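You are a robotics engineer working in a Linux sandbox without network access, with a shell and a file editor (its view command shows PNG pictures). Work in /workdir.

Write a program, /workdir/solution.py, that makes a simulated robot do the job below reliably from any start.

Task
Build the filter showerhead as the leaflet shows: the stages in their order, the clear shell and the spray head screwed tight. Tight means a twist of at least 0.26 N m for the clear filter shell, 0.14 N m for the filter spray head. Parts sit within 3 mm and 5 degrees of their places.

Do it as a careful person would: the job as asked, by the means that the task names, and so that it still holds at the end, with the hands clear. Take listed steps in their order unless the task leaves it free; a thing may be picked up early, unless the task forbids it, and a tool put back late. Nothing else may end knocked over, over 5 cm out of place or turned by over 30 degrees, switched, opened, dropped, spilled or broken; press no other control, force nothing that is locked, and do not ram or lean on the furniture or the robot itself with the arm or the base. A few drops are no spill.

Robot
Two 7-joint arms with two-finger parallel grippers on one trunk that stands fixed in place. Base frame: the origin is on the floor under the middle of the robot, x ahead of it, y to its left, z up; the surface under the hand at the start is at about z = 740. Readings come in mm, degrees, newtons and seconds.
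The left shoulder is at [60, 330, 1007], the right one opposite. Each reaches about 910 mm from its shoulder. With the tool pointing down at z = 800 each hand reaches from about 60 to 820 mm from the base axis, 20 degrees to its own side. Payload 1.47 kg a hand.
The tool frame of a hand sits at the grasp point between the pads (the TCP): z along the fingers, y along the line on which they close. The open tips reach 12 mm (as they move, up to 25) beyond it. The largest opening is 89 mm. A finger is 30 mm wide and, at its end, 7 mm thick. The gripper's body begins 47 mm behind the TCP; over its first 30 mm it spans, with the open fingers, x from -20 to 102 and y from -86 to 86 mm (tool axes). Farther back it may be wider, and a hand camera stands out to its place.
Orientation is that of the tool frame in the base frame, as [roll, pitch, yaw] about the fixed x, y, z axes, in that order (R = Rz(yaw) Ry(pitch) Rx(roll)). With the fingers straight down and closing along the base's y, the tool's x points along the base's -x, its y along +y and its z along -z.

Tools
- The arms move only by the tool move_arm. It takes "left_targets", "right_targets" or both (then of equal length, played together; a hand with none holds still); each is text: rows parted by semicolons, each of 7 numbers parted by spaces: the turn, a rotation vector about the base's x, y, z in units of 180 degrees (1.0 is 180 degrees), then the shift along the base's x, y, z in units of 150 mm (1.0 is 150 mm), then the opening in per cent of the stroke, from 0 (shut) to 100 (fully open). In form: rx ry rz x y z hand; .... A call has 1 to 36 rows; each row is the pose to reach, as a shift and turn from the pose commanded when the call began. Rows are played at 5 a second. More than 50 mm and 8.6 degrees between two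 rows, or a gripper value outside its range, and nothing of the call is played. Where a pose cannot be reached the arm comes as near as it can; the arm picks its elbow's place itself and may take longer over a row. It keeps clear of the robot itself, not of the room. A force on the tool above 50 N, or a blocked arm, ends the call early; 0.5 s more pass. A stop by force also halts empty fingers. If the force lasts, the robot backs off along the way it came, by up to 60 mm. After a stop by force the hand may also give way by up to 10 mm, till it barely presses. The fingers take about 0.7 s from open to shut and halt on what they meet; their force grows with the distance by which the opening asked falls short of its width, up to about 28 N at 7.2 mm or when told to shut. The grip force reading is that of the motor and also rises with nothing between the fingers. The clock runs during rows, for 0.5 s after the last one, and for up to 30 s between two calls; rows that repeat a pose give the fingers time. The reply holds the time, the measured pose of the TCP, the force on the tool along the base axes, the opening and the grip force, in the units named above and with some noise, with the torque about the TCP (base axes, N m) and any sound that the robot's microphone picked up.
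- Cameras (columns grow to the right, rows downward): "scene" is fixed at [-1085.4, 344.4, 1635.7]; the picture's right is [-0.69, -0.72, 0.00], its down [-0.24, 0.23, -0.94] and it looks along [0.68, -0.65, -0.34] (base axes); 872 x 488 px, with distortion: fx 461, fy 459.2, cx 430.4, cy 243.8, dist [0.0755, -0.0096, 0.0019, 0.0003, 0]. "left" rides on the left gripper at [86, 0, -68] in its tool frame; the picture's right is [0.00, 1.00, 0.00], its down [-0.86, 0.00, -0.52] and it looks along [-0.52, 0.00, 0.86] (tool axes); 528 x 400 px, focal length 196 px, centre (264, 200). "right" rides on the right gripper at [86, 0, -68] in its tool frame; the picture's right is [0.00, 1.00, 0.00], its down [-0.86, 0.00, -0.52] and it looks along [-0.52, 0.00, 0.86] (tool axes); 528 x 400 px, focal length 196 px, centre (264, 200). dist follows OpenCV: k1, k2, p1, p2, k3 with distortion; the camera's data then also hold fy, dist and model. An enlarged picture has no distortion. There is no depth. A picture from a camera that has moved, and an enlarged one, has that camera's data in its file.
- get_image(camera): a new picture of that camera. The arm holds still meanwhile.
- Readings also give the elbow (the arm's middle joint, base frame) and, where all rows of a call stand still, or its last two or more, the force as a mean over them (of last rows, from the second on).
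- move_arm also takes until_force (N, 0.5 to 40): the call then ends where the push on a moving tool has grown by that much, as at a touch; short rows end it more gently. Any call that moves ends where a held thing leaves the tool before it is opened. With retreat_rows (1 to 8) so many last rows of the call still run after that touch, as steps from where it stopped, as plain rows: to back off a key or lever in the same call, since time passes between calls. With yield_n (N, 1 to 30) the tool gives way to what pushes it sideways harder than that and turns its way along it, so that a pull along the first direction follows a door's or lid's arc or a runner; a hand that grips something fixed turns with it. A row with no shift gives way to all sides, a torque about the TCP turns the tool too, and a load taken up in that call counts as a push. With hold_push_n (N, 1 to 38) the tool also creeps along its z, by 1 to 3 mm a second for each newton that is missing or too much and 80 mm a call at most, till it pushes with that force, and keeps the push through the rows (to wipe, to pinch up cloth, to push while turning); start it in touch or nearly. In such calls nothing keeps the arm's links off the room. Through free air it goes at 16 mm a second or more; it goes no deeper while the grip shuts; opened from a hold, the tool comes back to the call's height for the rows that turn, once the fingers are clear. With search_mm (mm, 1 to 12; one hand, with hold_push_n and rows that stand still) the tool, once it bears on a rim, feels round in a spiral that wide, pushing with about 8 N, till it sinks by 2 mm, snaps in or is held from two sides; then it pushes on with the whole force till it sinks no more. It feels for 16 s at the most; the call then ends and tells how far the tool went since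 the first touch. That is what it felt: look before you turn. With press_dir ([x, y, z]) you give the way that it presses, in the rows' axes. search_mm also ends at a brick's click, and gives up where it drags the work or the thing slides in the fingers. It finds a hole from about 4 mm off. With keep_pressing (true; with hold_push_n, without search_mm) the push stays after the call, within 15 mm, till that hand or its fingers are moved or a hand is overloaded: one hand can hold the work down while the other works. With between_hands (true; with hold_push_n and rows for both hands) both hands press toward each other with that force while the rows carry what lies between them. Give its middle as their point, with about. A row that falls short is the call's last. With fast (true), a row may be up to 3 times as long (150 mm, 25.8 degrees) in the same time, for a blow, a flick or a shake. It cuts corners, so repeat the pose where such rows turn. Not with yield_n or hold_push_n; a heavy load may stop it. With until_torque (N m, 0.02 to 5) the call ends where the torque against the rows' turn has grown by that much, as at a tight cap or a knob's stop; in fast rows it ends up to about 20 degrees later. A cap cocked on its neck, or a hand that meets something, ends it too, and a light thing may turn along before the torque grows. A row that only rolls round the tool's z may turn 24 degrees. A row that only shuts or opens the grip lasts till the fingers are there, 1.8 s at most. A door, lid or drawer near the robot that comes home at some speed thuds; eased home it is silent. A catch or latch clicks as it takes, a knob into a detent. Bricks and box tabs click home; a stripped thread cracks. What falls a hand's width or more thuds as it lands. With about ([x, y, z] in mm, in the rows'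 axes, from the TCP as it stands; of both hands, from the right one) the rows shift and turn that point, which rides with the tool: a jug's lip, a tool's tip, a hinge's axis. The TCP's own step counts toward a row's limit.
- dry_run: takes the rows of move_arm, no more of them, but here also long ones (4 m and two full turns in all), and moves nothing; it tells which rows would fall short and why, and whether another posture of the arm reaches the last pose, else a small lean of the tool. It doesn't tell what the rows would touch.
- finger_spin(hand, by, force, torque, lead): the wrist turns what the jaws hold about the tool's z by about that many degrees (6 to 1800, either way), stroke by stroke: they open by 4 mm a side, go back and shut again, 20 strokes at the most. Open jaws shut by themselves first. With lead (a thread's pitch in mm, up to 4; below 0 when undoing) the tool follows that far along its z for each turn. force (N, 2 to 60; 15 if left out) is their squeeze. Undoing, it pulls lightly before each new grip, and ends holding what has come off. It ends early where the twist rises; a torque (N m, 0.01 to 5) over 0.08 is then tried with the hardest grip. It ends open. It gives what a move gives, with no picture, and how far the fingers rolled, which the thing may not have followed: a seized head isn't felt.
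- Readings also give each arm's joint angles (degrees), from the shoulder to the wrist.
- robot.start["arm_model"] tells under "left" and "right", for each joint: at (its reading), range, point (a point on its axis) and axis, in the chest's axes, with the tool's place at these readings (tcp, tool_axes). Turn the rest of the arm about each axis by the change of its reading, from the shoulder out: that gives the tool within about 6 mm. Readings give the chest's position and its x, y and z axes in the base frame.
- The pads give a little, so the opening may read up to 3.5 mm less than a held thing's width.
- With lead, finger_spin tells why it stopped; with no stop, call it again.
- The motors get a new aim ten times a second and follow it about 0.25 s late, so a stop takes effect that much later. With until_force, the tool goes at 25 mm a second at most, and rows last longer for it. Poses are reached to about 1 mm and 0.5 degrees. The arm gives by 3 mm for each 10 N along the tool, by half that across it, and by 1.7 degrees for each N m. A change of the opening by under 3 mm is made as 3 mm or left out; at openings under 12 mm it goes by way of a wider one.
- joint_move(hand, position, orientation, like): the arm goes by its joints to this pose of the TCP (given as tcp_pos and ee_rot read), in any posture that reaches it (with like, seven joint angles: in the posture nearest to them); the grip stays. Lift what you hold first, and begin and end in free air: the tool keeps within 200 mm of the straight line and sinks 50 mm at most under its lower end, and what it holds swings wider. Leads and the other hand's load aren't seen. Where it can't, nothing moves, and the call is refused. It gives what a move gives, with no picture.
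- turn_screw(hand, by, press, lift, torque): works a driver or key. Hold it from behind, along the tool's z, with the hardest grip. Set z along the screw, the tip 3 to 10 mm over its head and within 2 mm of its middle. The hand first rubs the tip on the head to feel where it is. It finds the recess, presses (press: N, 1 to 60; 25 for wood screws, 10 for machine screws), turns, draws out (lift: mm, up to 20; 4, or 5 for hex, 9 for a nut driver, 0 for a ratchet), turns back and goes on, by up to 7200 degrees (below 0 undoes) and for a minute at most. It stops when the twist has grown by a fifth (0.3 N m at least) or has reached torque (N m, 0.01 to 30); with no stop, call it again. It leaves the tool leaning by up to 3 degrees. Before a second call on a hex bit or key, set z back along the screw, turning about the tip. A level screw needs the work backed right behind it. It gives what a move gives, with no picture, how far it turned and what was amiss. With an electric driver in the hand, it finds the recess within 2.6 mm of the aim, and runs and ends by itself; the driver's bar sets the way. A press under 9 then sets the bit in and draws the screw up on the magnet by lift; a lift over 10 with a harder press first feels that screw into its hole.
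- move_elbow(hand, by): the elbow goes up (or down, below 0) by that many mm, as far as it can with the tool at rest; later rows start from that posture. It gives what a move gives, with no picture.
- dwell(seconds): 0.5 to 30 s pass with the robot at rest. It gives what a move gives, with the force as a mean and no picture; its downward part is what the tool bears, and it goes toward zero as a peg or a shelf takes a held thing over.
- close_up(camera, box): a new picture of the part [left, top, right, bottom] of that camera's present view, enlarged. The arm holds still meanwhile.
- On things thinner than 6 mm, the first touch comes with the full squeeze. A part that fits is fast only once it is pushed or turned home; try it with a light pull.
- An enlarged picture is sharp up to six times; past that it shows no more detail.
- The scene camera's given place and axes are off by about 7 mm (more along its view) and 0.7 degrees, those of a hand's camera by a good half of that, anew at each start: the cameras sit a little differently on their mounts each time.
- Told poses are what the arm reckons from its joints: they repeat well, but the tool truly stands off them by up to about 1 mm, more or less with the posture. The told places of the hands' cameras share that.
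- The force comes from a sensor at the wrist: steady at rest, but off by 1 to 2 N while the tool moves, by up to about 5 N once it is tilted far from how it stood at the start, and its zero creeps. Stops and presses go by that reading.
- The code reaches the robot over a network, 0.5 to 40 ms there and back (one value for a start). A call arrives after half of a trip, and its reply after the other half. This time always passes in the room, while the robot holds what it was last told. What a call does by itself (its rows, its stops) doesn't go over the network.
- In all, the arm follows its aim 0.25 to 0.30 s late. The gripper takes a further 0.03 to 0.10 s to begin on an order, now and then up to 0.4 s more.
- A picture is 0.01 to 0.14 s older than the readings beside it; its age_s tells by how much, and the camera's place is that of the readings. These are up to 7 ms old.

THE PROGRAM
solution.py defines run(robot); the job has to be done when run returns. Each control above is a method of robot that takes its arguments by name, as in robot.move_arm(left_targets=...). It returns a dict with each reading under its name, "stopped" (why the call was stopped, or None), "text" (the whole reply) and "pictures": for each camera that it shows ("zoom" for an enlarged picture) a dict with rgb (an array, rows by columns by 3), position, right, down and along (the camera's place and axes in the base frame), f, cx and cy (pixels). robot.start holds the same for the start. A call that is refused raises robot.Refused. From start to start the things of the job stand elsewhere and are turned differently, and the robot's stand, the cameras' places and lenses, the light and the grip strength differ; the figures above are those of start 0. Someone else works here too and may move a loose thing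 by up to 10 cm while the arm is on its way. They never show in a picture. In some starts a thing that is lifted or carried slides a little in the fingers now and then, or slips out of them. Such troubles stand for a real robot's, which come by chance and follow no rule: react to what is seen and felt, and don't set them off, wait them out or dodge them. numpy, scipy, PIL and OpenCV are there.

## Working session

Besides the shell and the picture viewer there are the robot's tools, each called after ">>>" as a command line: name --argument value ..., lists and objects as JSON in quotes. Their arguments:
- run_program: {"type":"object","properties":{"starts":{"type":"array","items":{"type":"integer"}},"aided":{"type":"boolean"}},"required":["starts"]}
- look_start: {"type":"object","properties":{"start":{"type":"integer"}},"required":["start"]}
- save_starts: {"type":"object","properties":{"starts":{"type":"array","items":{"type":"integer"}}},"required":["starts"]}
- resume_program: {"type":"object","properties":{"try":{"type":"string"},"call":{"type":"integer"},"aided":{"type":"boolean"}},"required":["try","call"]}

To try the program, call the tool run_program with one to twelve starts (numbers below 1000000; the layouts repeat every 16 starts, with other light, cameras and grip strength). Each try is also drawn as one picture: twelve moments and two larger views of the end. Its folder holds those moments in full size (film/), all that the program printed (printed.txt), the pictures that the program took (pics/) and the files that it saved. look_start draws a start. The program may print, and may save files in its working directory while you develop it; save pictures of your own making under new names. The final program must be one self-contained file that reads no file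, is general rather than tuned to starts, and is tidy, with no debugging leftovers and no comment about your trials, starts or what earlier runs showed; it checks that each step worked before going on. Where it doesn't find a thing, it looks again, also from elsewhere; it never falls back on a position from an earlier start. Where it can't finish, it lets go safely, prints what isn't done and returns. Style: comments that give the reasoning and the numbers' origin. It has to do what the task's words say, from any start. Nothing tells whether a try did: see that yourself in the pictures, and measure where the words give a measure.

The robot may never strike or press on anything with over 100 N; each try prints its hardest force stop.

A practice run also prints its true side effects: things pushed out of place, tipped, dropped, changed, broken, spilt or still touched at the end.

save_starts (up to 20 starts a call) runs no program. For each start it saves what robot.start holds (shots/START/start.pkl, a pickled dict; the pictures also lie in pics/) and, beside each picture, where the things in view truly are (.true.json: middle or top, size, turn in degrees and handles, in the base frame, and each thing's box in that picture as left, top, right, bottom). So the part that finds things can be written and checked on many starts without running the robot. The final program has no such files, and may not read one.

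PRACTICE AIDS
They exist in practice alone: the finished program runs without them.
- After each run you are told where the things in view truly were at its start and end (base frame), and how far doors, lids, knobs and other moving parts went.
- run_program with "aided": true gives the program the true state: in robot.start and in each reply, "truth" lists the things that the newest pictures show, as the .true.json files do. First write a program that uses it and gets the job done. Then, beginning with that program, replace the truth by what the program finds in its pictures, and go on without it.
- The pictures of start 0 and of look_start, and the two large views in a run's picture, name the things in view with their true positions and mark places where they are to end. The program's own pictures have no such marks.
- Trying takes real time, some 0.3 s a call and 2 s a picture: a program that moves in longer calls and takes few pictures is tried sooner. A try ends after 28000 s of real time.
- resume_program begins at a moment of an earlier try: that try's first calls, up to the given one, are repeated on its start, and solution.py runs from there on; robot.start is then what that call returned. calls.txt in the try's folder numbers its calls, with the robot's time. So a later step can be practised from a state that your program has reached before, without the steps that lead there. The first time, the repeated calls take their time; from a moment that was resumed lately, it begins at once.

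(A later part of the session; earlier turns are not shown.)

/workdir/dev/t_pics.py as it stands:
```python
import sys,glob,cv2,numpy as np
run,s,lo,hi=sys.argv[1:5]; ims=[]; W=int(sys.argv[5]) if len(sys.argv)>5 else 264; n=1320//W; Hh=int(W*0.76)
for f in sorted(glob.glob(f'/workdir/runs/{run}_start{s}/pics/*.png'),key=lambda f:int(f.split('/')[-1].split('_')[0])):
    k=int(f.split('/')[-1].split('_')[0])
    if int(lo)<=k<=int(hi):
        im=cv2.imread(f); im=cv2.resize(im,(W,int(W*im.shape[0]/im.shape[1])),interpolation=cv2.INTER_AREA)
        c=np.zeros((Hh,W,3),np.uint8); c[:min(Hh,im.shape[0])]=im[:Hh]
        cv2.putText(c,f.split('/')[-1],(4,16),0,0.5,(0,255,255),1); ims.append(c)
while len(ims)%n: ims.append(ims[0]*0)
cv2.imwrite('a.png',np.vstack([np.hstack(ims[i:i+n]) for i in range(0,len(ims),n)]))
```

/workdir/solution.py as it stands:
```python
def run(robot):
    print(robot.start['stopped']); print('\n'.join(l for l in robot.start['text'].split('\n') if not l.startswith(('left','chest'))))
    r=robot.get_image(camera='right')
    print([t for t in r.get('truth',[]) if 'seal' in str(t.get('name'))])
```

```bash
cd /workdir/dev; cat src/90_dev.py; cat src/50_plan.py; cat l.sh; ls -d ../runs/09[0-4]_* | wc -l; head -c 1500 ../runs/094_start724/log.txt
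```

```text
import pickle, sys, time, builtins, traceback
np.set_printoptions(suppress=True, precision=2, linewidth=250)
DEV = dict(n=0, truth={}, views=[], file=open('log.txt', 'w'), t=time.time(), keep=True)


def log(*a):
    builtins.print(f"#{DEV['n']}", *a, file=DEV['file'], flush=True)


def print(*a):
    log('PRINT', *a)
    if a[0] == f"The {globals().get('LAST')} is in its place.": raise SystemError
    if 'is in its place' not in a[0]: builtins.print(f"#{DEV['n']}", a[0].replace('Trouble with the ', '').replace('the arm was stopped on its way: stopped in ', '')[:90])


def trace(a, r):
    extra = [l for l in r['text'].split('\n') if not l.startswith(('left_', 'right_', 'chest', 'time_s', 'head pan', 'stops so far', 'truth')) and 'joints allow' not in l]
    f = sys._getframe(2); names = []
    while f and len(names) < 4 and f.f_code.co_name not in ('run', 'install'):
        if f.f_code.co_name not in ('play', 'call'): names.append(f.f_code.co_name)
        f = f.f_back
    log(f"      {'<'.join(names)} {a.side[0]} t{r['time_s']}/{time.time()-DEV['t']:.0f} p{np.round(a.hand.origin,1)} w{a.winding(a.hand):.0f} tilt{angle(a.hand.axes[:,2],-UP):.0f} F{a.force} T{a.torque} op{a.opening} g{r[a.side+'_gripper_force']} q{a.joints.round().astype(int)}", *[e[:200] for e in extra])


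def versus(part, pose):
    n = part.name.split(); n = n[0] if n[-1] == 'stage' else n[-1]
    c = pose.at(part.shape.height / 2)
    ts = [t for k, t in DEV['truth'].items() if k.startswith(n)]
    if not ts: return ''
    t = min(ts, key=lambda t: norm(c - t['centre']))
    return f"ERR{np.round(c - t['centre'], 1)} true tilt {t['tilt']} yaw {t['yaw']}" + ('' if t['n'] == DEV['n'] else f" (of #{t['n']})")


class Spy:
    def __init__(s, robot):
        s._r = robot; s.start = robot.start; s.Refused = robot.Refused; s._note(robot.start)
    def _note(s, r):
        for t in r.get('truth') or []:
            n = t['name'].split()
            n = n[0] if n[-1] == 'stage' else n[-1]
            if n == 'screen': n += str(sum(u['name'] == t['name'] for u in r['truth'][:r['truth'].index(t)]))
            DEV['truth'][n] = dict(t, n=DEV['n'])
    def __getattr__(s, k):
        def f(**kw):
            DEV['n'] += 1
            r = getattr(s._r, k)(**kw); s._note(r); return r
        return f


def _names(d): return {p.name: (q.foot, q.axis) for p, q in d.items()}
_vi = View.__init__
def _init(s, pic, arm):
    _vi(s, pic, arm); s.n = DEV['n']; job = DEV['job']; t = job.table
    f = sys._getframe(2)
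    while f.f_code.co_name.startswith(('look', '<')): f = f.f_back
    part = f.f_locals.get('part') or arm.part
    log('      picture', len(DEV['views']), f.f_code.co_name, arm.side)
    DEV['views'].append(dict(n=s.n, side=arm.side, hand=(s.hand.origin, s.hand.axes, s.opening), mount=arm.mount_error, offset=arm.offset, brown=arm.brown,
        why=f.f_code.co_name, part=part and part.name, hold=arm.part and (arm.hold.foot, arm.hold.axis), truths=dict(DEV['truth']),
        board=t and (t.board.origin, t.board.axes), leaflet=t and t.leaflet and (t.leaflet.origin, t.leaflet.axes), loose=t and _names(t.loose), built=t and len(t.built), fast=t and [p.name for p in t.fast]))
    if len(DEV['views']) == 1: DEV['views'][0].update(model=arm.robot.start['arm_model'], lens={a.side: {q: a.lens[q] for q in ('f', 'cx', 'cy')} for a in job.arms})
View.__init__ = _init
_ji = Job.__init__
def _jinit(s, robot): DEV['job'] = s; _ji(s, robot)
Job.__init__ = _jinit
_run = run
def run(robot):
    t = time.time()
    try: _run(Spy(robot))
    except SystemError: pass
    except Exception: log('CRASH', traceback.format_exc()); builtins.print('CRASH', traceback.format_exc()[-90:])
    finally:
        pickle.dump(DEV['views'], open('views.pkl', 'wb'))
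        builtins.print(DEV['n'], 'calls', len(DEV['views']), 'pictures', round(time.time() - t), 's, cpu', round(time.process_time()))
# ------------------------------------------------------------------ planning

class Relief:
    """The height of whatever stands on the table, in cells of a millimetre. Hands come straight
    down onto their work, so a pose is free if the hand lies above the relief."""
    SIZE = 1200
    MARGINS = {2: 80, 4: 45, 8: 15, 15: 0}  # mm kept from other things: the cost of keeping no more

    def __init__(self, table, close=()):
        """close: the parts that the hand works on. It may come as near to them as to the board."""
        self.corner = table.board.origin[:2] - self.SIZE / 2
        near = np.full((self.SIZE, self.SIZE), table.board.origin[2] + TABLE_TOP, np.float32)
        for x, y, half_x, half_y, top in BLOCKS:
            corners = table.board.world([x, y, top] + np.sign(level(np.arange(45, 360, 90))) * [half_x, half_y, 0])
            cv2.fillConvexPoly(near, np.column_stack(self.cells(corners)[::-1]), corners[0, 2])
        near, others = near - 1.5, np.zeros_like(near)  # fingertips may brush the ground
        clouds = [(near if part in close else others, part.shape.cloud(pose, 1.5) + UP)
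                  for part, pose in table.things()]
        if table.leaflet:
            sheet = SHEET_MIDDLE + grid(215, 2, LEFT, SHEET_UP * 0.72)
            clouds.append((others, table.leaflet.world(sheet - AHEAD * 15)))  # its place is known less well
        for heights, points in clouds:
            np.maximum.at(heights, self.cells(points), points[:, 2])
        near, self.others, self.layers = cv2.dilate(near, disc(1)), cv2.dilate(others, disc(5)), {}
        for margin in self.MARGINS:
            more = margin - max(self.layers, default=0)
            others = cv2.dilate(others, disc(more)) + more
            self.layers[margin] = np.maximum(near, others)

    def cells(self, points):
        return tuple(np.clip(points[:, :2] - self.corner + 0.5, 0, self.SIZE - 1).astype(np.int32).T)

    def headroom(self, points, margin):
        """How far the points may sink and still keep this margin."""
        return (points[:, 2] - self.layers[margin][self.cells(points)]).min()

    def screens(self, point, eye):
        """Whether one of the other things stands in the line of sight."""
        line = np.linspace(point, eye, 50)
        return (line[:, 2] < self.others[self.cells(line)]).any()

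    def crowding(self, points):
        """A cost for how near the points are to other things; infinite where they touch."""
        kept = itertools.takewhile(lambda margin: self.headroom(points, margin) > -0.01, self.MARGINS)
        return min((self.MARGINS[margin] for margin in kept), default=np.inf)


Plan = collections.namedtuple("Plan", "cost arm hold hand gap", defaults=[np.inf] + [None] * 4)
SPINS = np.arange(0, 360, 15)
RELEASE = 8  # mm by which the fingers open to let go
RUN_UP = 8  # mm behind a part at which the fingers come down to push it: twice what its noted place may be off
CRAMPED = 150  # from this cost on, a plan has only a few millimetres or degrees to spare


def cheapest(plans, surcharge=lambda plan: 0):
    """The surcharge is slow to reckon, so it is added only to the plans that can still win."""
    best = Plan()
    for plan in sorted(plans, key=lambda plan: plan.cost):
        if plan.cost < best.cost:
            best = min(best, plan._replace(cost=plan.cost + surcharge(plan)), key=lambda plan: plan.cost)
    return best


def hands(hold, pose, spins=SPINS):
    """The hands in which a part that is held so has this pose, one for each spin about its axis."""
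    for spin in spins:
        axes = basis(pose.axis) @ turn(UP * spin) @ basis(hold.axis, LEFT).T
        if axes[2, 2] < 0.05:  # never from below
            yield Frame(pose.foot - axes @ hold.foot, axes)


def aligned(hand, hold, pose):
    """The hand, turned as little as can be and shifted so that the part that it holds has this pose."""
    axes = turn(swing(hand.axes @ hold.axis, pose.axis)) @ hand.axes
    return Frame(pose.foot - axes @ hold.foot, axes)


def awkwardness(arm, hand):
    """A cost for working there: least with the fingers down, on the arm's own side."""
    return 0.8 * slant(hand) + 0.03 * abs(arm.winding(hand) - 90) + 0.03 * (400 - arm.sign * hand.origin[1])


def strained(plans, lift):
    """The cheapest plan, counting the arm's strain at its hand and lift mm higher."""
    return cheapest(plans, lambda plan: 2 * plan.arm.strain(plan.hand, plan.hand.shifted(UP * lift)))


def plan_placing(arm, part, hold, target, relief, fall, spins=SPINS):
    """The best hand for letting go of the part at the target, or up to fall mm above it where there is no room."""
    cloud, plans = np.r_[hand_cloud(round(part.width)), hand_cloud(round(part.width + RELEASE))], []
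    for hand in hands(hold, target, spins):
        points = hand.world(cloud)
        above = max(0, -relief.headroom(points, 2))
        if above <= fall:
            cost = above + relief.crowding(points + UP * above) + awkwardness(arm, hand)
            plans.append(Plan(cost, arm, hold, hand.shifted(UP * above)))
    return strained(plans, 35 - min(relief.headroom(target.foot[None], 2), 0))  # the part comes down over the tube


def plan_grip(arm, part, hold, pose, relief):
    """The best hand and opening for taking the part in this hold."""
    shut, plans = hand_cloud(round(part.width + 5)), []  # the fingers reach deeper as they close
    for hand in hands(hold, pose):
        cost, gap = min((relief.crowding(hand.world(np.r_[hand_cloud(round(gap)), shut])) + extra, gap)
                        for gap, extra in ((part.width + 18, 0), (part.width + 9, 20)))
        cost += 60 * relief.screens(pose.at(part.shape.height / 2), hand.world(CAMERA.origin))
        plans.append(Plan(cost + awkwardness(arm, hand), arm, hold, hand, gap))
    return strained(plans, HOVER)


def plan_grips(table, arms, part, holds, step):
    """The best grip of each arm on a loose part in each hold; a hold costs step more than the one before it."""
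    relief = Relief(table, [part] + table.under(part))
    grips = [plan_grip(arm, part, hold, table.loose[part], relief) for hold in holds for arm in arms]
    return [grip._replace(cost=grip.cost + step * (k // len(arms))) for k, grip in enumerate(grips)]


def plan_carrying(grips, part, target, relief, fall):
    """The best of the grips, counting what it costs to let go of the part at the target."""
    return cheapest(grips, lambda grip: plan_placing(grip.arm, part, grip.hold, target, relief, fall).cost)


def plan_transfer(table, arms, part):
    """The best grip on a loose part among those in which it can also be put in its place."""
    relief = Relief(table.supposing(table.built, {part: None}), table.built)
    return plan_carrying(plan_grips(table, arms, part, part.holds, 2), part, table.seat(part), relief, part.fall)


def plan_pressing(table, arms, part, pose):
    """A plan with two hands whose fingertips bear on a seated ring. The palm has to pass the tube,
    28 mm off the axis, so each hand bears on one half of the ring only, with the pads' corners."""
    aside = 28
    gap = 2 * np.sqrt((part.shape.radius - 3) ** 2 - (aside - 16) ** 2)
    relief, points = Relief(table, table.built), hand_cloud(round(gap + RELEASE)) + AHEAD * 2  # it may brush the tube
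    around, plans = list(hands(hold(0, (-aside, 0, tip(gap)), part.shape.height), table.seat(part))), []
    for arm, change in zip(arms, (0, 30)):  # the arm that has just looked knows the place best
        costs = [strained([Plan(relief.crowding(hand.world(points)), arm, hand=hand)], HOVER).cost
                 + awkwardness(arm, hand) + change for hand in around]
        # Best are the highest side first, then the opposite one, 12 spins on.
        for i, apart in itertools.product(range(len(around)), range(9, 16)):
            cost = costs[i] + costs[i - apart] + 20 * abs(apart - 12) + 150 * pose.axis @ around[i].axes[:, 0]
            plans.append(Plan(cost, arm, None, [around[i], around[i - apart]], gap))
    if not cheapest(plans).arm:
        raise Failure("there is no room to press it home")
    return cheapest(plans)


def plan_move(table, arms, part, before):
    """For a part that can't go straight onto the parts before it: a grip, and a pose in which to lay it down so
    that it can, or at least rests in a less awkward attitude. None if there is no such move."""
    grips = plan_grips(table, arms, part, part.moving_holds(), 0.4)
    relief = Relief(table.supposing(table.built, {part: None}))
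    present = np.argmin(abs(np.array(part.tilts) - angle(table.loose[part].axis, UP)))
    for tilt in part.tilts[:present + 1]:
        moves = [(plan_carrying(grips, part, pose, relief, part.drop), pose) for pose in table.free_places(part, tilt)]
        # Along the base's y, a lying part can be taken again from either end.
        for grip, target in sorted(moves, key=lambda move: move[0].cost + 40 * abs(move[1].axis[0])):
            later = table.supposing(before, {part: target})
            if grip.cost < np.inf and (tilt != part.tilts[present] or plan_transfer(later, arms, part).cost < CRAMPED):
                return grip, target
    return None


def plan_laying(table, arm, wanted):
    """A pose in which to lay the held part down, if need be another than the wanted one, and the hand for it.
    Where the fingers would meet the ground first, it has to drop the rest: half a pad's length at most."""
    part, relief = arm.part, Relief(table)
    poses = [wanted] + table.free_places(part, angle(wanted.axis, UP))
    for fall, pose in itertools.product((part.drop + 4, 21), poses):
        plan = plan_placing(arm, part, arm.hold, pose, relief, fall)
        if plan.arm:
            return pose, plan.hand
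    raise Failure(f"there is no room to lay the {part.name} down")


def in_the_way(table, arms, part):
    """The loose neighbours without which the part could be taken."""
    for other, pose in list(table.loose.items()):
        if other is not part and norm(pose.foot - table.loose[part].foot) < 200:  # the hand's half width and a shell
            without = table.supposing(table.built, {other: None})
            if plan_transfer(without, arms, part).arm or plan_move(without, arms, part, table.built):
                yield other


def plan_push(table, arms, part):
    """For a part that the fingers can't get round: a plan with the shut fingers RUN_UP behind it,
    and a shift by which they can push it to where it has more room. None if there is no such shift."""
    pose, present, relief = table.loose[part], Relief(table), Relief(table.supposing(table.built, {part: None}))
    middle, cloud, lying = pose.at(part.waist), part.shape.cloud(pose), abs(pose.axis[2]) < 0.7
    ways = bearing(pose.axis) + np.r_[-16:17:8, 164:197:8] if lying else SPINS  # across its axis it would roll away
    shifts = np.concatenate([level(ways) * length for length in (40, 60, 80)])
    on_board = (abs(table.board.local(middle + shifts)[:, :2]) < BLOCKS[0, 2:4] - 30).all(1)  # or it might fall off
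    gains = (table.room(part, middle + shifts) - table.room(part, middle[None])) * on_board
    low, high = np.percentile(cloud[:, 2], [0, 100])
    tips = Pose([*middle[:2], 0.8 * low + 0.2 * high])  # pushed this low, it doesn't tip over
    for by in shifts[np.argsort(-gains)[:(gains > 5).sum()]]:
        steps, plans = np.linspace(0 * by, by, 6), []
        # It may stay in touch with what it lies against, but not run into it.
        if any(relief.headroom(cloud + step, 2) < min(relief.headroom(cloud, 2), 0) - 1 for step in steps):
            continue
        for fingers in by_tips(0, 0, range(-60, 61, 15)):
            for hand in hands(fingers, tips, bearing(by) + np.arange(0, 360, 90)):  # square to the way
                points = hand.world(hand_cloud(0))
                back = unit(by) * ((cloud @ unit(by)).min() - (points[points[:, 2] < high] @ unit(by)).max())
                start = hand.shifted(back - unit(by) * RUN_UP)
                if present.headroom(start.world(hand_cloud(0)), 2) > 0:
                    cost = relief.crowding((points + back + steps[:, None]).reshape(-1, 3))
                    plans += [Plan(cost + awkwardness(arm, start), arm, None, start, 0) for arm in arms]
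        plan = strained(plans, HOVER)
        if plan.arm:
            return plan, by
    return None


# l.sh run start from [to] : short log lines
W=${W:-190} sh /workdir/dev/lq.sh $@ | sed 's/ q\[[^]]*\]//; s/ stopped in row [0-9]* ([a-z]* hand)://; s/shift<//; s/ tilt0//; s/ax\[-\?0\. -\?0\. 1\. \?\] //g'
38
#0       __init__<__init__<__init__<_jinit l t0.0/0 p[ 359.7  154.5 1091.6] w-0 tilt0 F[0. 0. 0.] T[0. 0. 0.] op88.8 g0.0 q[  53  -27  -17  121   -8   85 -142]
#0       __init__<__init__<__init__<_jinit r t0.0/0 p[ 434.2 -158.9 1038.3] w0 tilt0 F[0. 0. 0.] T[0. 0. 0.] op88.8 g0.1 q[  83  -22  -50  118  -17   77 -141]
#1       swing_to<find_board<take_stock<prepare l t2.0/2 p[ 480.5  295.  1088.9] w90 tilt28 F[-0.2 -0.5  0.2] T[ 0.08 -0.02  0.  ] op88.8 g0.0 q[  -9  -10   -1  111   28   85 -104]
#2       swing_to<find_board<take_stock<prepare r t4.6/4 p[ 479.8 -295.1 1088.1] w90 tilt28 F[ 0.1 -0.3 -1.3] T[ 0.13  0.   -0.01] op88.8 g0.2 q[ -10  -10    0  111   28   85 -104]
#3       picture 0 find_board left
#4       picture 1 find_board right
#4    frame [590. -60. 748.] 1.87 83 0.96
#5       follow<travel<park<use r t7.8/9 p[ 329.3 -430.3 1068.3] w60 tilt0 F[0.4 0.1 0.2] T[-0.02  0.05 -0.01] op88.8 g0.1 q[ -13  -38   -5  133   -3   84 -137]
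#6       follow<travel<vantage<leaflet_views l t12.2/12 p[ 617.4  -58.4 1159.7] w0 tilt33 F[-0.1 -0.1  0.1] T[0.02 0.01 0.01] op88.8 g0.0 q[  26   25   22   65  -34   70 -129]
#7       picture 2 leaflet_views left
#7    frame [802.3  -4.4 740. ] -4.2 64 0.91
#8       follow<travel<vantage<calibrate l t16.9/19 p[570.7 -75.5 918.7] w20 tilt0 F[ 0.2 -0.1  0. ] T[0.01 0.03 0.  ] op88.8 g0.1 q[  24   42   24   68  -17   74 -113]
#9       picture 3 calibrate left
#10       follow<travel<vantage<calibrate l t20.4/23 p[615.    8.6 983.1] w90 tilt1
```

>>> resume_program --try "096_start75003" --call 146 --aided true

```text
start 75003: the program ran to its end; ended at 229 s after 1 calls; force stops 0; side effects: sf seal is still touched; picture: runs/101_start75003/film.png
truly, at the start (base frame, mm): shower filter base middle [294.0, -84.0, 809.0], turned -26.0 degrees; filter housing seal middle [359.0, 84.0, 757.0], turned -90.0 degrees; steel filter screen middle [359.0, 175.0, 758.0], turned -90.0 degrees; cotton filter stage middle [512.0, -214.0, 755.0], turned 38.0 degrees; copper filter stage middle [503.0, 284.0, 747.0], turned -125.0 degrees; carbon filter stage middle [287.0, 75.0, 755.0], turned 104.0 degrees; mineral filter stage middle [475.0, 104.0, 755.0], turned 76.0 degrees; steel filter screen middle [359.0, -255.0, 758.0], turned -90.0 degrees; flow restrictor middle [325.0, -24.0, 757.0], turned -178.0 degrees; clear filter shell middle [546.0, -24.0, 776.0], turned 90.0 degrees; filter spray head middle [573.0, 65.0, 780.0], turned -178.0 degrees; brown work board middle [444.0, -40.0, 752.0], turned -90.0 degrees; shower filter leaflet middle [751.0, 8.0, 873.0], turned -91.0 degrees
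truly, at the end (base frame, mm): shower filter base middle [469.0, -40.0, 809.0], turned -30.0 degrees; filter housing seal middle [429.0, -38.0, 888.0], turned -11.0 degrees; steel filter screen middle [359.0, 175.0, 758.0], turned -90.0 degrees; cotton filter stage middle [512.0, -214.0, 755.0], turned 38.0 degrees; copper filter stage middle [503.0, 284.0, 747.0], turned -125.0 degrees; carbon filter stage middle [287.0, 75.0, 755.0], turned 104.0 degrees; mineral filter stage middle [475.0, 104.0, 755.0], turned 76.0 degrees; steel filter screen middle [359.0, -255.0, 758.0], turned -90.0 degrees; flow restrictor middle [325.0, -24.0, 757.0], turned -178.0 degrees; clear filter shell middle [357.0, -155.0, 776.0], turned 154.0 degrees; filter spray head middle [573.0, 65.0, 780.0], turned -178.0 degrees; brown work board middle [444.0, -40.0, 752.0], turned -90.0 degrees; shower filter leaflet middle [751.0, 8.0, 873.0], turned -91.0 degrees; purple work board middle [524.0, -50.0, 536.0], turned -90.0 degrees
None
time_s: 229.0
right_tcp_pos: [402.0, -46.5, 917.0]
right_ee_rot: [-179.5, -48.0, 89.5]
right_wrist_force: [-0.5, 0.1, -0.3]
right_wrist_torque: [0.0, -0.03, -0.07]
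right_opening: 2.9
right_gripper_force: 22.5
right_joint angles: [4.9, -8.5, 18.8, 144.3, 72.3, 48.5, -119.6]
right_elbow: [64.2, -312.9, 1303.9]
right joints allow a turn about the tool's z of: [290.0, -50.0]
[{'name': 'filter housing seal', 'centre': [429.0, -38.0, 888.0], 'size': [58.0, 58.0, 4.0], 'yaw': -11.0, 'tilt': 1, 'foot_top_z': [886.0, 891.0]}]
```

```bash
cd /workdir; for f in runs/0[789]*/log.txt; do grep -E "swing_to<travel|shift<travel" $f | sed "s|^|$(basename $(dirname $f)) |" | cut -c1-90,130-220; done | grep "shift<travel" | tail -50; ls runs/0[789]*/log.txt | wc -l; grep -hE "left the|leaves|no longer held|slipped" runs/0[789]*/log.txt | cut -c1-260 | tail -12
```

```text
073_start200 #395       shift<travel<vantage<locate_stack r t705.7/953 p[ 355.3  -36.1 1000.07 -0.07] op13.7 g26.1 q[   3  -45   52  151   -3   31 -123]
073_start203 #139       shift<travel<vantage<locate_stack r t207.9/311 p[ 345.5  107.5 100   0.03 0.  ] op3.2 g25.2 q[ -9 -24  70 135 -32  25  78]
074_start311 #100       shift<travel<vantage<locate_stack r t185.2/323 p[ 529.1  -41.  10503  0.   -0.01] op11.8 g27.5 q[  0  18  38  84 -11  82 -25]
074_start312 #385       shift<travel<vantage<locate_stack r t694.8/952 p[ 356.3  -35.9 1009 -0.04  0.1 ] op13.6 g28.0 q[  15  -36   40  150  -25   33 -107]
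081_start1032 #369       shift<travel<vantage<locate_stack r t658.5/977 p[ 355.9  -36.8 108 0.13 0.09] op13.5 g20.6 q[   2  -45   52  151   -1   31 -125]
081_start411 #135       shift<travel<vantage<locate_stack r t213.6/352 p[ 344.7  108.1 100.03 -0.02  0.03] op3.1 g21.2 q[-18 -42  78 136  11  21  46]
081_start508 #561       shift<travel<let_go<move r t965.6/1373 p[742.3 -52.3 985.6] w200 t0.02] op58.0 g24.2 q[27 64 -7 19 -4 86 44] right hand out of reach, approached as far as th
091_start712 #417       shift<travel<vantage<locate_stack r t760.9/1019 p[ 355.9  -35.6 10  0.03 -0.03] op13.6 g21.1 q[   2  -45   53  151   -2   31 -124]
091_start715 #128       shift<travel<vantage<locate_stack r t213.3/328 p[ 345.5  108.4 10017 0.07 0.09] op3.2 g21.1 q[-18 -43  79 136  12  21  45]
094_start731 #147       shift<travel<vantage<locate_stack r t236.6/416 p[ 345.6  107.5 1001 0.  0.1] op3.0 g24.5 q[-18 -42  79 136  11  21  46]
103
#194       shift<lower<press<advance r t325.9/476 p[442.6 -32.8 813.2] w15 tilt0 F[-0.7  0.   2.8] T[-0.06 -0.06 -0.02] op46.0 g1.4 q[  14   17   24  125  -11   40 -120] stopped in row 1 (right hand): the held thing left the tool; the commanded pose is now the
#462       follow<travel<vantage<locate_stack r t813.4/1206 p[ 420.  -215.7  840.3] w151 tilt0 F[ 0.6  0.1 -0.1] T[-0.01  0.1   0.  ] op0.0 g22.8 q[-34  -8  52 146  10  40 -19] stopped in row 5 (right hand): the held thing left the tool; the commanded pose is 
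#462 PRINT Trouble with the restrictor: the arm was stopped on its way: stopped in row 5 (right hand): the held thing left the tool; the commanded pose is now the measured one.
#125       follow<travel<vantage<locate_stack l t210.4/368 p[593.6 107.2 923.2] w105 tilt48 F[ 0.5 -1.1 -0.2] T[ 0.17  0.01 -0.01] op0.0 g20.8 q[ -10   15   23  118   61   42 -109] stopped in row 7 (left hand): the held thing left the tool; the commanded pose 
#125 PRINT Trouble with the seal: the arm was stopped on its way: stopped in row 7 (left hand): the held thing left the tool; the commanded pose is now the measured one.
#166       shift<grip<press<advance l t285.9/449 p[491.3  51.3 812.2] w15 tilt0 F[-0.1 -1.1  0.4] T[0.03 0.06 0.04] op43.6 g6.0 q[   6   23   28  118  -16   43 -121] stopped in row 2 (left hand): the held thing left the tool; the commanded pose is now the meas
#193       shift<lower<press<advance l t332.3/514 p[491.3  50.4 805.9] w15 tilt0 F[-1.1 -1.1  4.2] T[0.   0.03 0.  ] op43.9 g2.9 q[   4   24   30  117  -18   42 -119] stopped in row 1 (left hand): the held thing left the tool; the commanded pose is now the mea
#202       shift<lower<press<advance l t349.4/536 p[546.8  66.8 806.8] w195 tilt0 F[0.6 0.  2.7] T[-0.04  0.02  0.01] op42.4 g1.1 q[ 30  28  -2 108   1  45  43] stopped in row 1 (left hand): the held thing left the tool; the commanded pose is now the measured 
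#404       follow<travel<vantage<locate_stack r t665.1/955 p[ 367.7 -121.7  829.6] w110 tilt8 F[-0.5 -0.1 -0.9] T[-0.02 -0.06  0.  ] op0.0 g19.3 q[-54 -38  89 139  41  57 -65] stopped in row 6 (right hand): the held thing left the tool; the commanded pose is n
#404 PRINT Trouble with the shell: the arm was stopped on its way: stopped in row 6 (right hand): the held thing left the tool; the commanded pose is now the measured one.
#190       shift<lower<press<advance r t330.7/478 p[609.3 -39.5 814.4] w90 tilt0 F[-0.5  0.2  0.3] T[ 0.   -0.03  0.02] op47.2 g0.2 q[ 19  39  12  88  -9  54 -57] stopped in row 1 (right hand): the held thing left the tool; the commanded pose is now the measur
#247       shift<lower<press<advance r t428.4/610 p[611.1 -96.2 806.1] w270 tilt1 F[0.  0.4 0.1] T[-0.03 -0.09  0.02] op43.2 g0.9 q[ 39  36 -19  96  14  50 104] stopped in row 1 (right hand): the held thing left the tool; the commanded pose is now the measured
```

```bash
cd /workdir; cp dev/final_093.py solution.py; grep -B3 -A4 "shift<travel<vantage" runs/091_start712/log.txt | cut -c1-230; grep -B12 "shift<travel<vantage" runs/094_start731/log.txt | grep " q\[" | cut -c1-200; grep -B3 -A2 "shift<travel<vantage" runs/074_start311/log.txt | cut -c1-230; cd dev; ls ../runs/096_start814/pics/*.png | tail -75 | xargs -n1 basename | tr '\n' ' '
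```

```text
#415       shift<grip<pick<fetch r t757.6/1015 p[355.5 -35.4 787. ] w-0 tilt45 F[-0.7  0.4  0.2] T[-0.03 -0.05 -0.04] op13.6 g20.8 q[-40 -47 107 158  -4  -7 -98]
#416       shift<pick<fetch<advance r t759.0/1016 p[355.9 -34.9 806.7] w-0 tilt45 F[-0.4  0.5  0. ] T[-0.04 -0.04 -0.05] op13.6 g21.5 q[ -36  -45  102  158   -4   -4 -100]
#416 PLACING restrictor 47 winding 90 fall 0.0
#417       shift<travel<vantage<locate_stack r t760.9/1019 p[ 355.9  -35.6 1007.3] w-0 tilt45 F[0.1 0.3 0.5] T[-0.02  0.03 -0.03] op13.6 g21.1 q[   2  -45   53  151   -2   31 -124]
#418       follow<travel<vantage<locate_stack r t764.0/1022 p[ 329.4 -429.6 1067.1] w60 tilt0 F[-0.5  0.1  0.4] T[-0.01 -0.07 -0.01] op13.6 g21.5 q[ -17  -38   -2  133   -2   84 -138]
#419       swing_to<travel<vantage<locate_stack r t764.8/1023 p[ 330.  -430.4 1067.9] w60 tilt0 F[-0.2  0.3 -0.1] T[-0.05 -0.03  0.  ] op13.6 g21.2 q[ -19  -38   -1  133   -1   84 -140]
#420       follow<travel<vantage<locate_stack r t768.0/1027 p[419.5 -30.9 951.8] w90 tilt45 F[-0.4  0.4  0. ] T[-0.02 -0.03  0.02] op13.6 g20.8 q[-83 -46 117  86   3  98 -58]
#421       picture 102 locate_stack right
#138       follow<travel<pick<fetch r t225.1/400 p[345.4 108.4 853.3] w165 tilt48 F[ 1.1 -0.9 -0.8] T[0.11 0.04 0.11] op23.3 g0.1 q[-38 -47 108 141  17   1  54]
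#140       follow<settle<come_down<pick r t226.2/401 p[346.3 107.2 843.9] w165 tilt48 F[ 1.5 -0.8 -0.9] T[0.1  0.05 0.11] op23.3 g0.1 q[-40 -48 110 140  17   0  54]
#141       settle<come_down<pick<fetch r t227.5/402 p[346.3 107.2 843.9] w165 tilt48 F[ 1.4 -0.8 -0.8] T[0.11 0.05 0.11] op23.3 g0.0 q[-40 -48 110 140  17   0  54]
#142       settle<come_down<pick<fetch r t228.9/403 p[346.2 107.3 844. ] w165 tilt48 F[ 1.3 -0.7 -1. ] T[0.09 0.03 0.09] op23.3 g0.1 q[-40 -48 110 140  17   0  54]
#143       shift<lower<come_down<pick r t232.2/406 p[346.4 107.5 783.5] w165 tilt48 F[ 1.3 -0.9 -1. ] T[0.12 0.02 0.12] op23.3 g0.1 q[-48 -54 121 138  19  -7  58]
#145       shift<grip<pick<fetch r t233.4/410 p[345.8 107.6 783.9] w165 tilt48 F[0.4 1.1 0.3] T[0.13 0.04 0.1 ] op3.0 g25.0 q[-48 -54 121 139  20  -7  58]
#146       shift<pick<fetch<advance r t234.8/413 p[346.5 107.2 803.2] w165 tilt48 F[ 1.3 -0.8 -1. ] T[0.11 0.03 0.1 ] op3.0 g24.5 q[-45 -52 117 140  19  -5  57]
#147       shift<travel<vantage<locate_stack r t236.6/416 p[ 345.6  107.5 1003.9] w165 tilt48 F[ 1.  -0.7 -1. ] T[0.1 0.  0.1] op3.0 g24.5 q[-18 -42  79 136  11  21  46]
#98       shift<pick<fetch<advance r t180.7/314 p[410.7 -99.6 858. ] w90 tilt0 F[ 0.   0.  -1.8] T[-0.01  0.   -0.02] op12.2 g27.9 q[ -8   0  41 137   0  43 -57]
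#98 PLACING base 12 winding 117 fall 0.0
#99       follow<travel<vantage<locate_stack r t183.7/320 p[530.8 -37.8 881.7] w116 tilt1 F[-1.7  0.4  8.2] T[0.15 0.14 0.01] op11.8 g27.8 q[  0  24  36 105 -17  55 -20]
#100       shift<travel<vantage<locate_stack r t185.2/323 p[ 529.1  -41.  1059. ] w117 tilt0 F[ 0.1 -0.2 -1.9] T[ 0.03  0.   -0.01] op11.8 g27.5 q[  0  18  38  84 -11  82 -25]
#101       follow<travel<vantage<locate_stack r t188.4/326 p[ 329.7 -429.4 1068.6] w60 tilt0 F[-0.1  0.  -1.8] T[-0.01 -0.02 -0.01] op11.8 g28.2 q[ -16  -38   -3  133   -2   84 -138]
#102       swing_to<travel<vantage<locate_stack r t189.2/327 p[ 330.4 -430.  1068. ] w60 tilt0 F[ 0.   0.  -1.7] T[-0.01  0.   -0.02] op11.8 g28.5 q[ -18  -38   -1  133   -1   84 -139]
533_zoom.png 535_zoom.png 537_zoom.png 541_zoom.png 542_zoom.png 543_zoom.png 544_zoom.png 545_zoom.png 546_zoom.png 547_zoom.png 548_zoom.png 549_zoom.png 550_zoom.png 551_zoom.png 557_zoom.png 558_zoom.png 559_zoom.png 560_zoom.png 561_zoom.png 562_zoom.png 563_zoom.png 564_zoom.png 565_zoom.png 566_zoom.png 567_zoom.png 570_zoom.png 573_zoom.png 575_zoom.png 580_zoom.png 582_zoom.png 584_zoom.png 588_zoom.png 589_zoom.png 590_zoom.png 591_zoom.png 592_zoom.png 593_zoom.png 594_zoom.png 595_zoom.png 598_zoom.png 600_zoom.png 602_zoom.png 604_zoom.png 607_zoom.png 608_zoom.png 609_zoom.png 610_zoom.png 611_zoom.png 612_zoom.png 613_zoom.png 614_zoom.png 625_zoom.png 626_zoom.png 627_zoom.png 628_zoom.png 629_zoom.png 632_zoom.png 634_zoom.png 636_zoom.png 639_zoom.png 642_zoom.png 660_zoom.png 661_zoom.png 662_zoom.png 663_zoom.png 667_zoom.png 672_zoom.png 683_zoom.png 684_zoom.png 685_zoom.png 688_zoom.png 693_zoom.png 697_zoom.png 699_zoom.png 768_zoom.png 
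```

```bash
cd /workdir/dev; python t_pics.py 096 814 505 642 165
```

```text
(no output)
```

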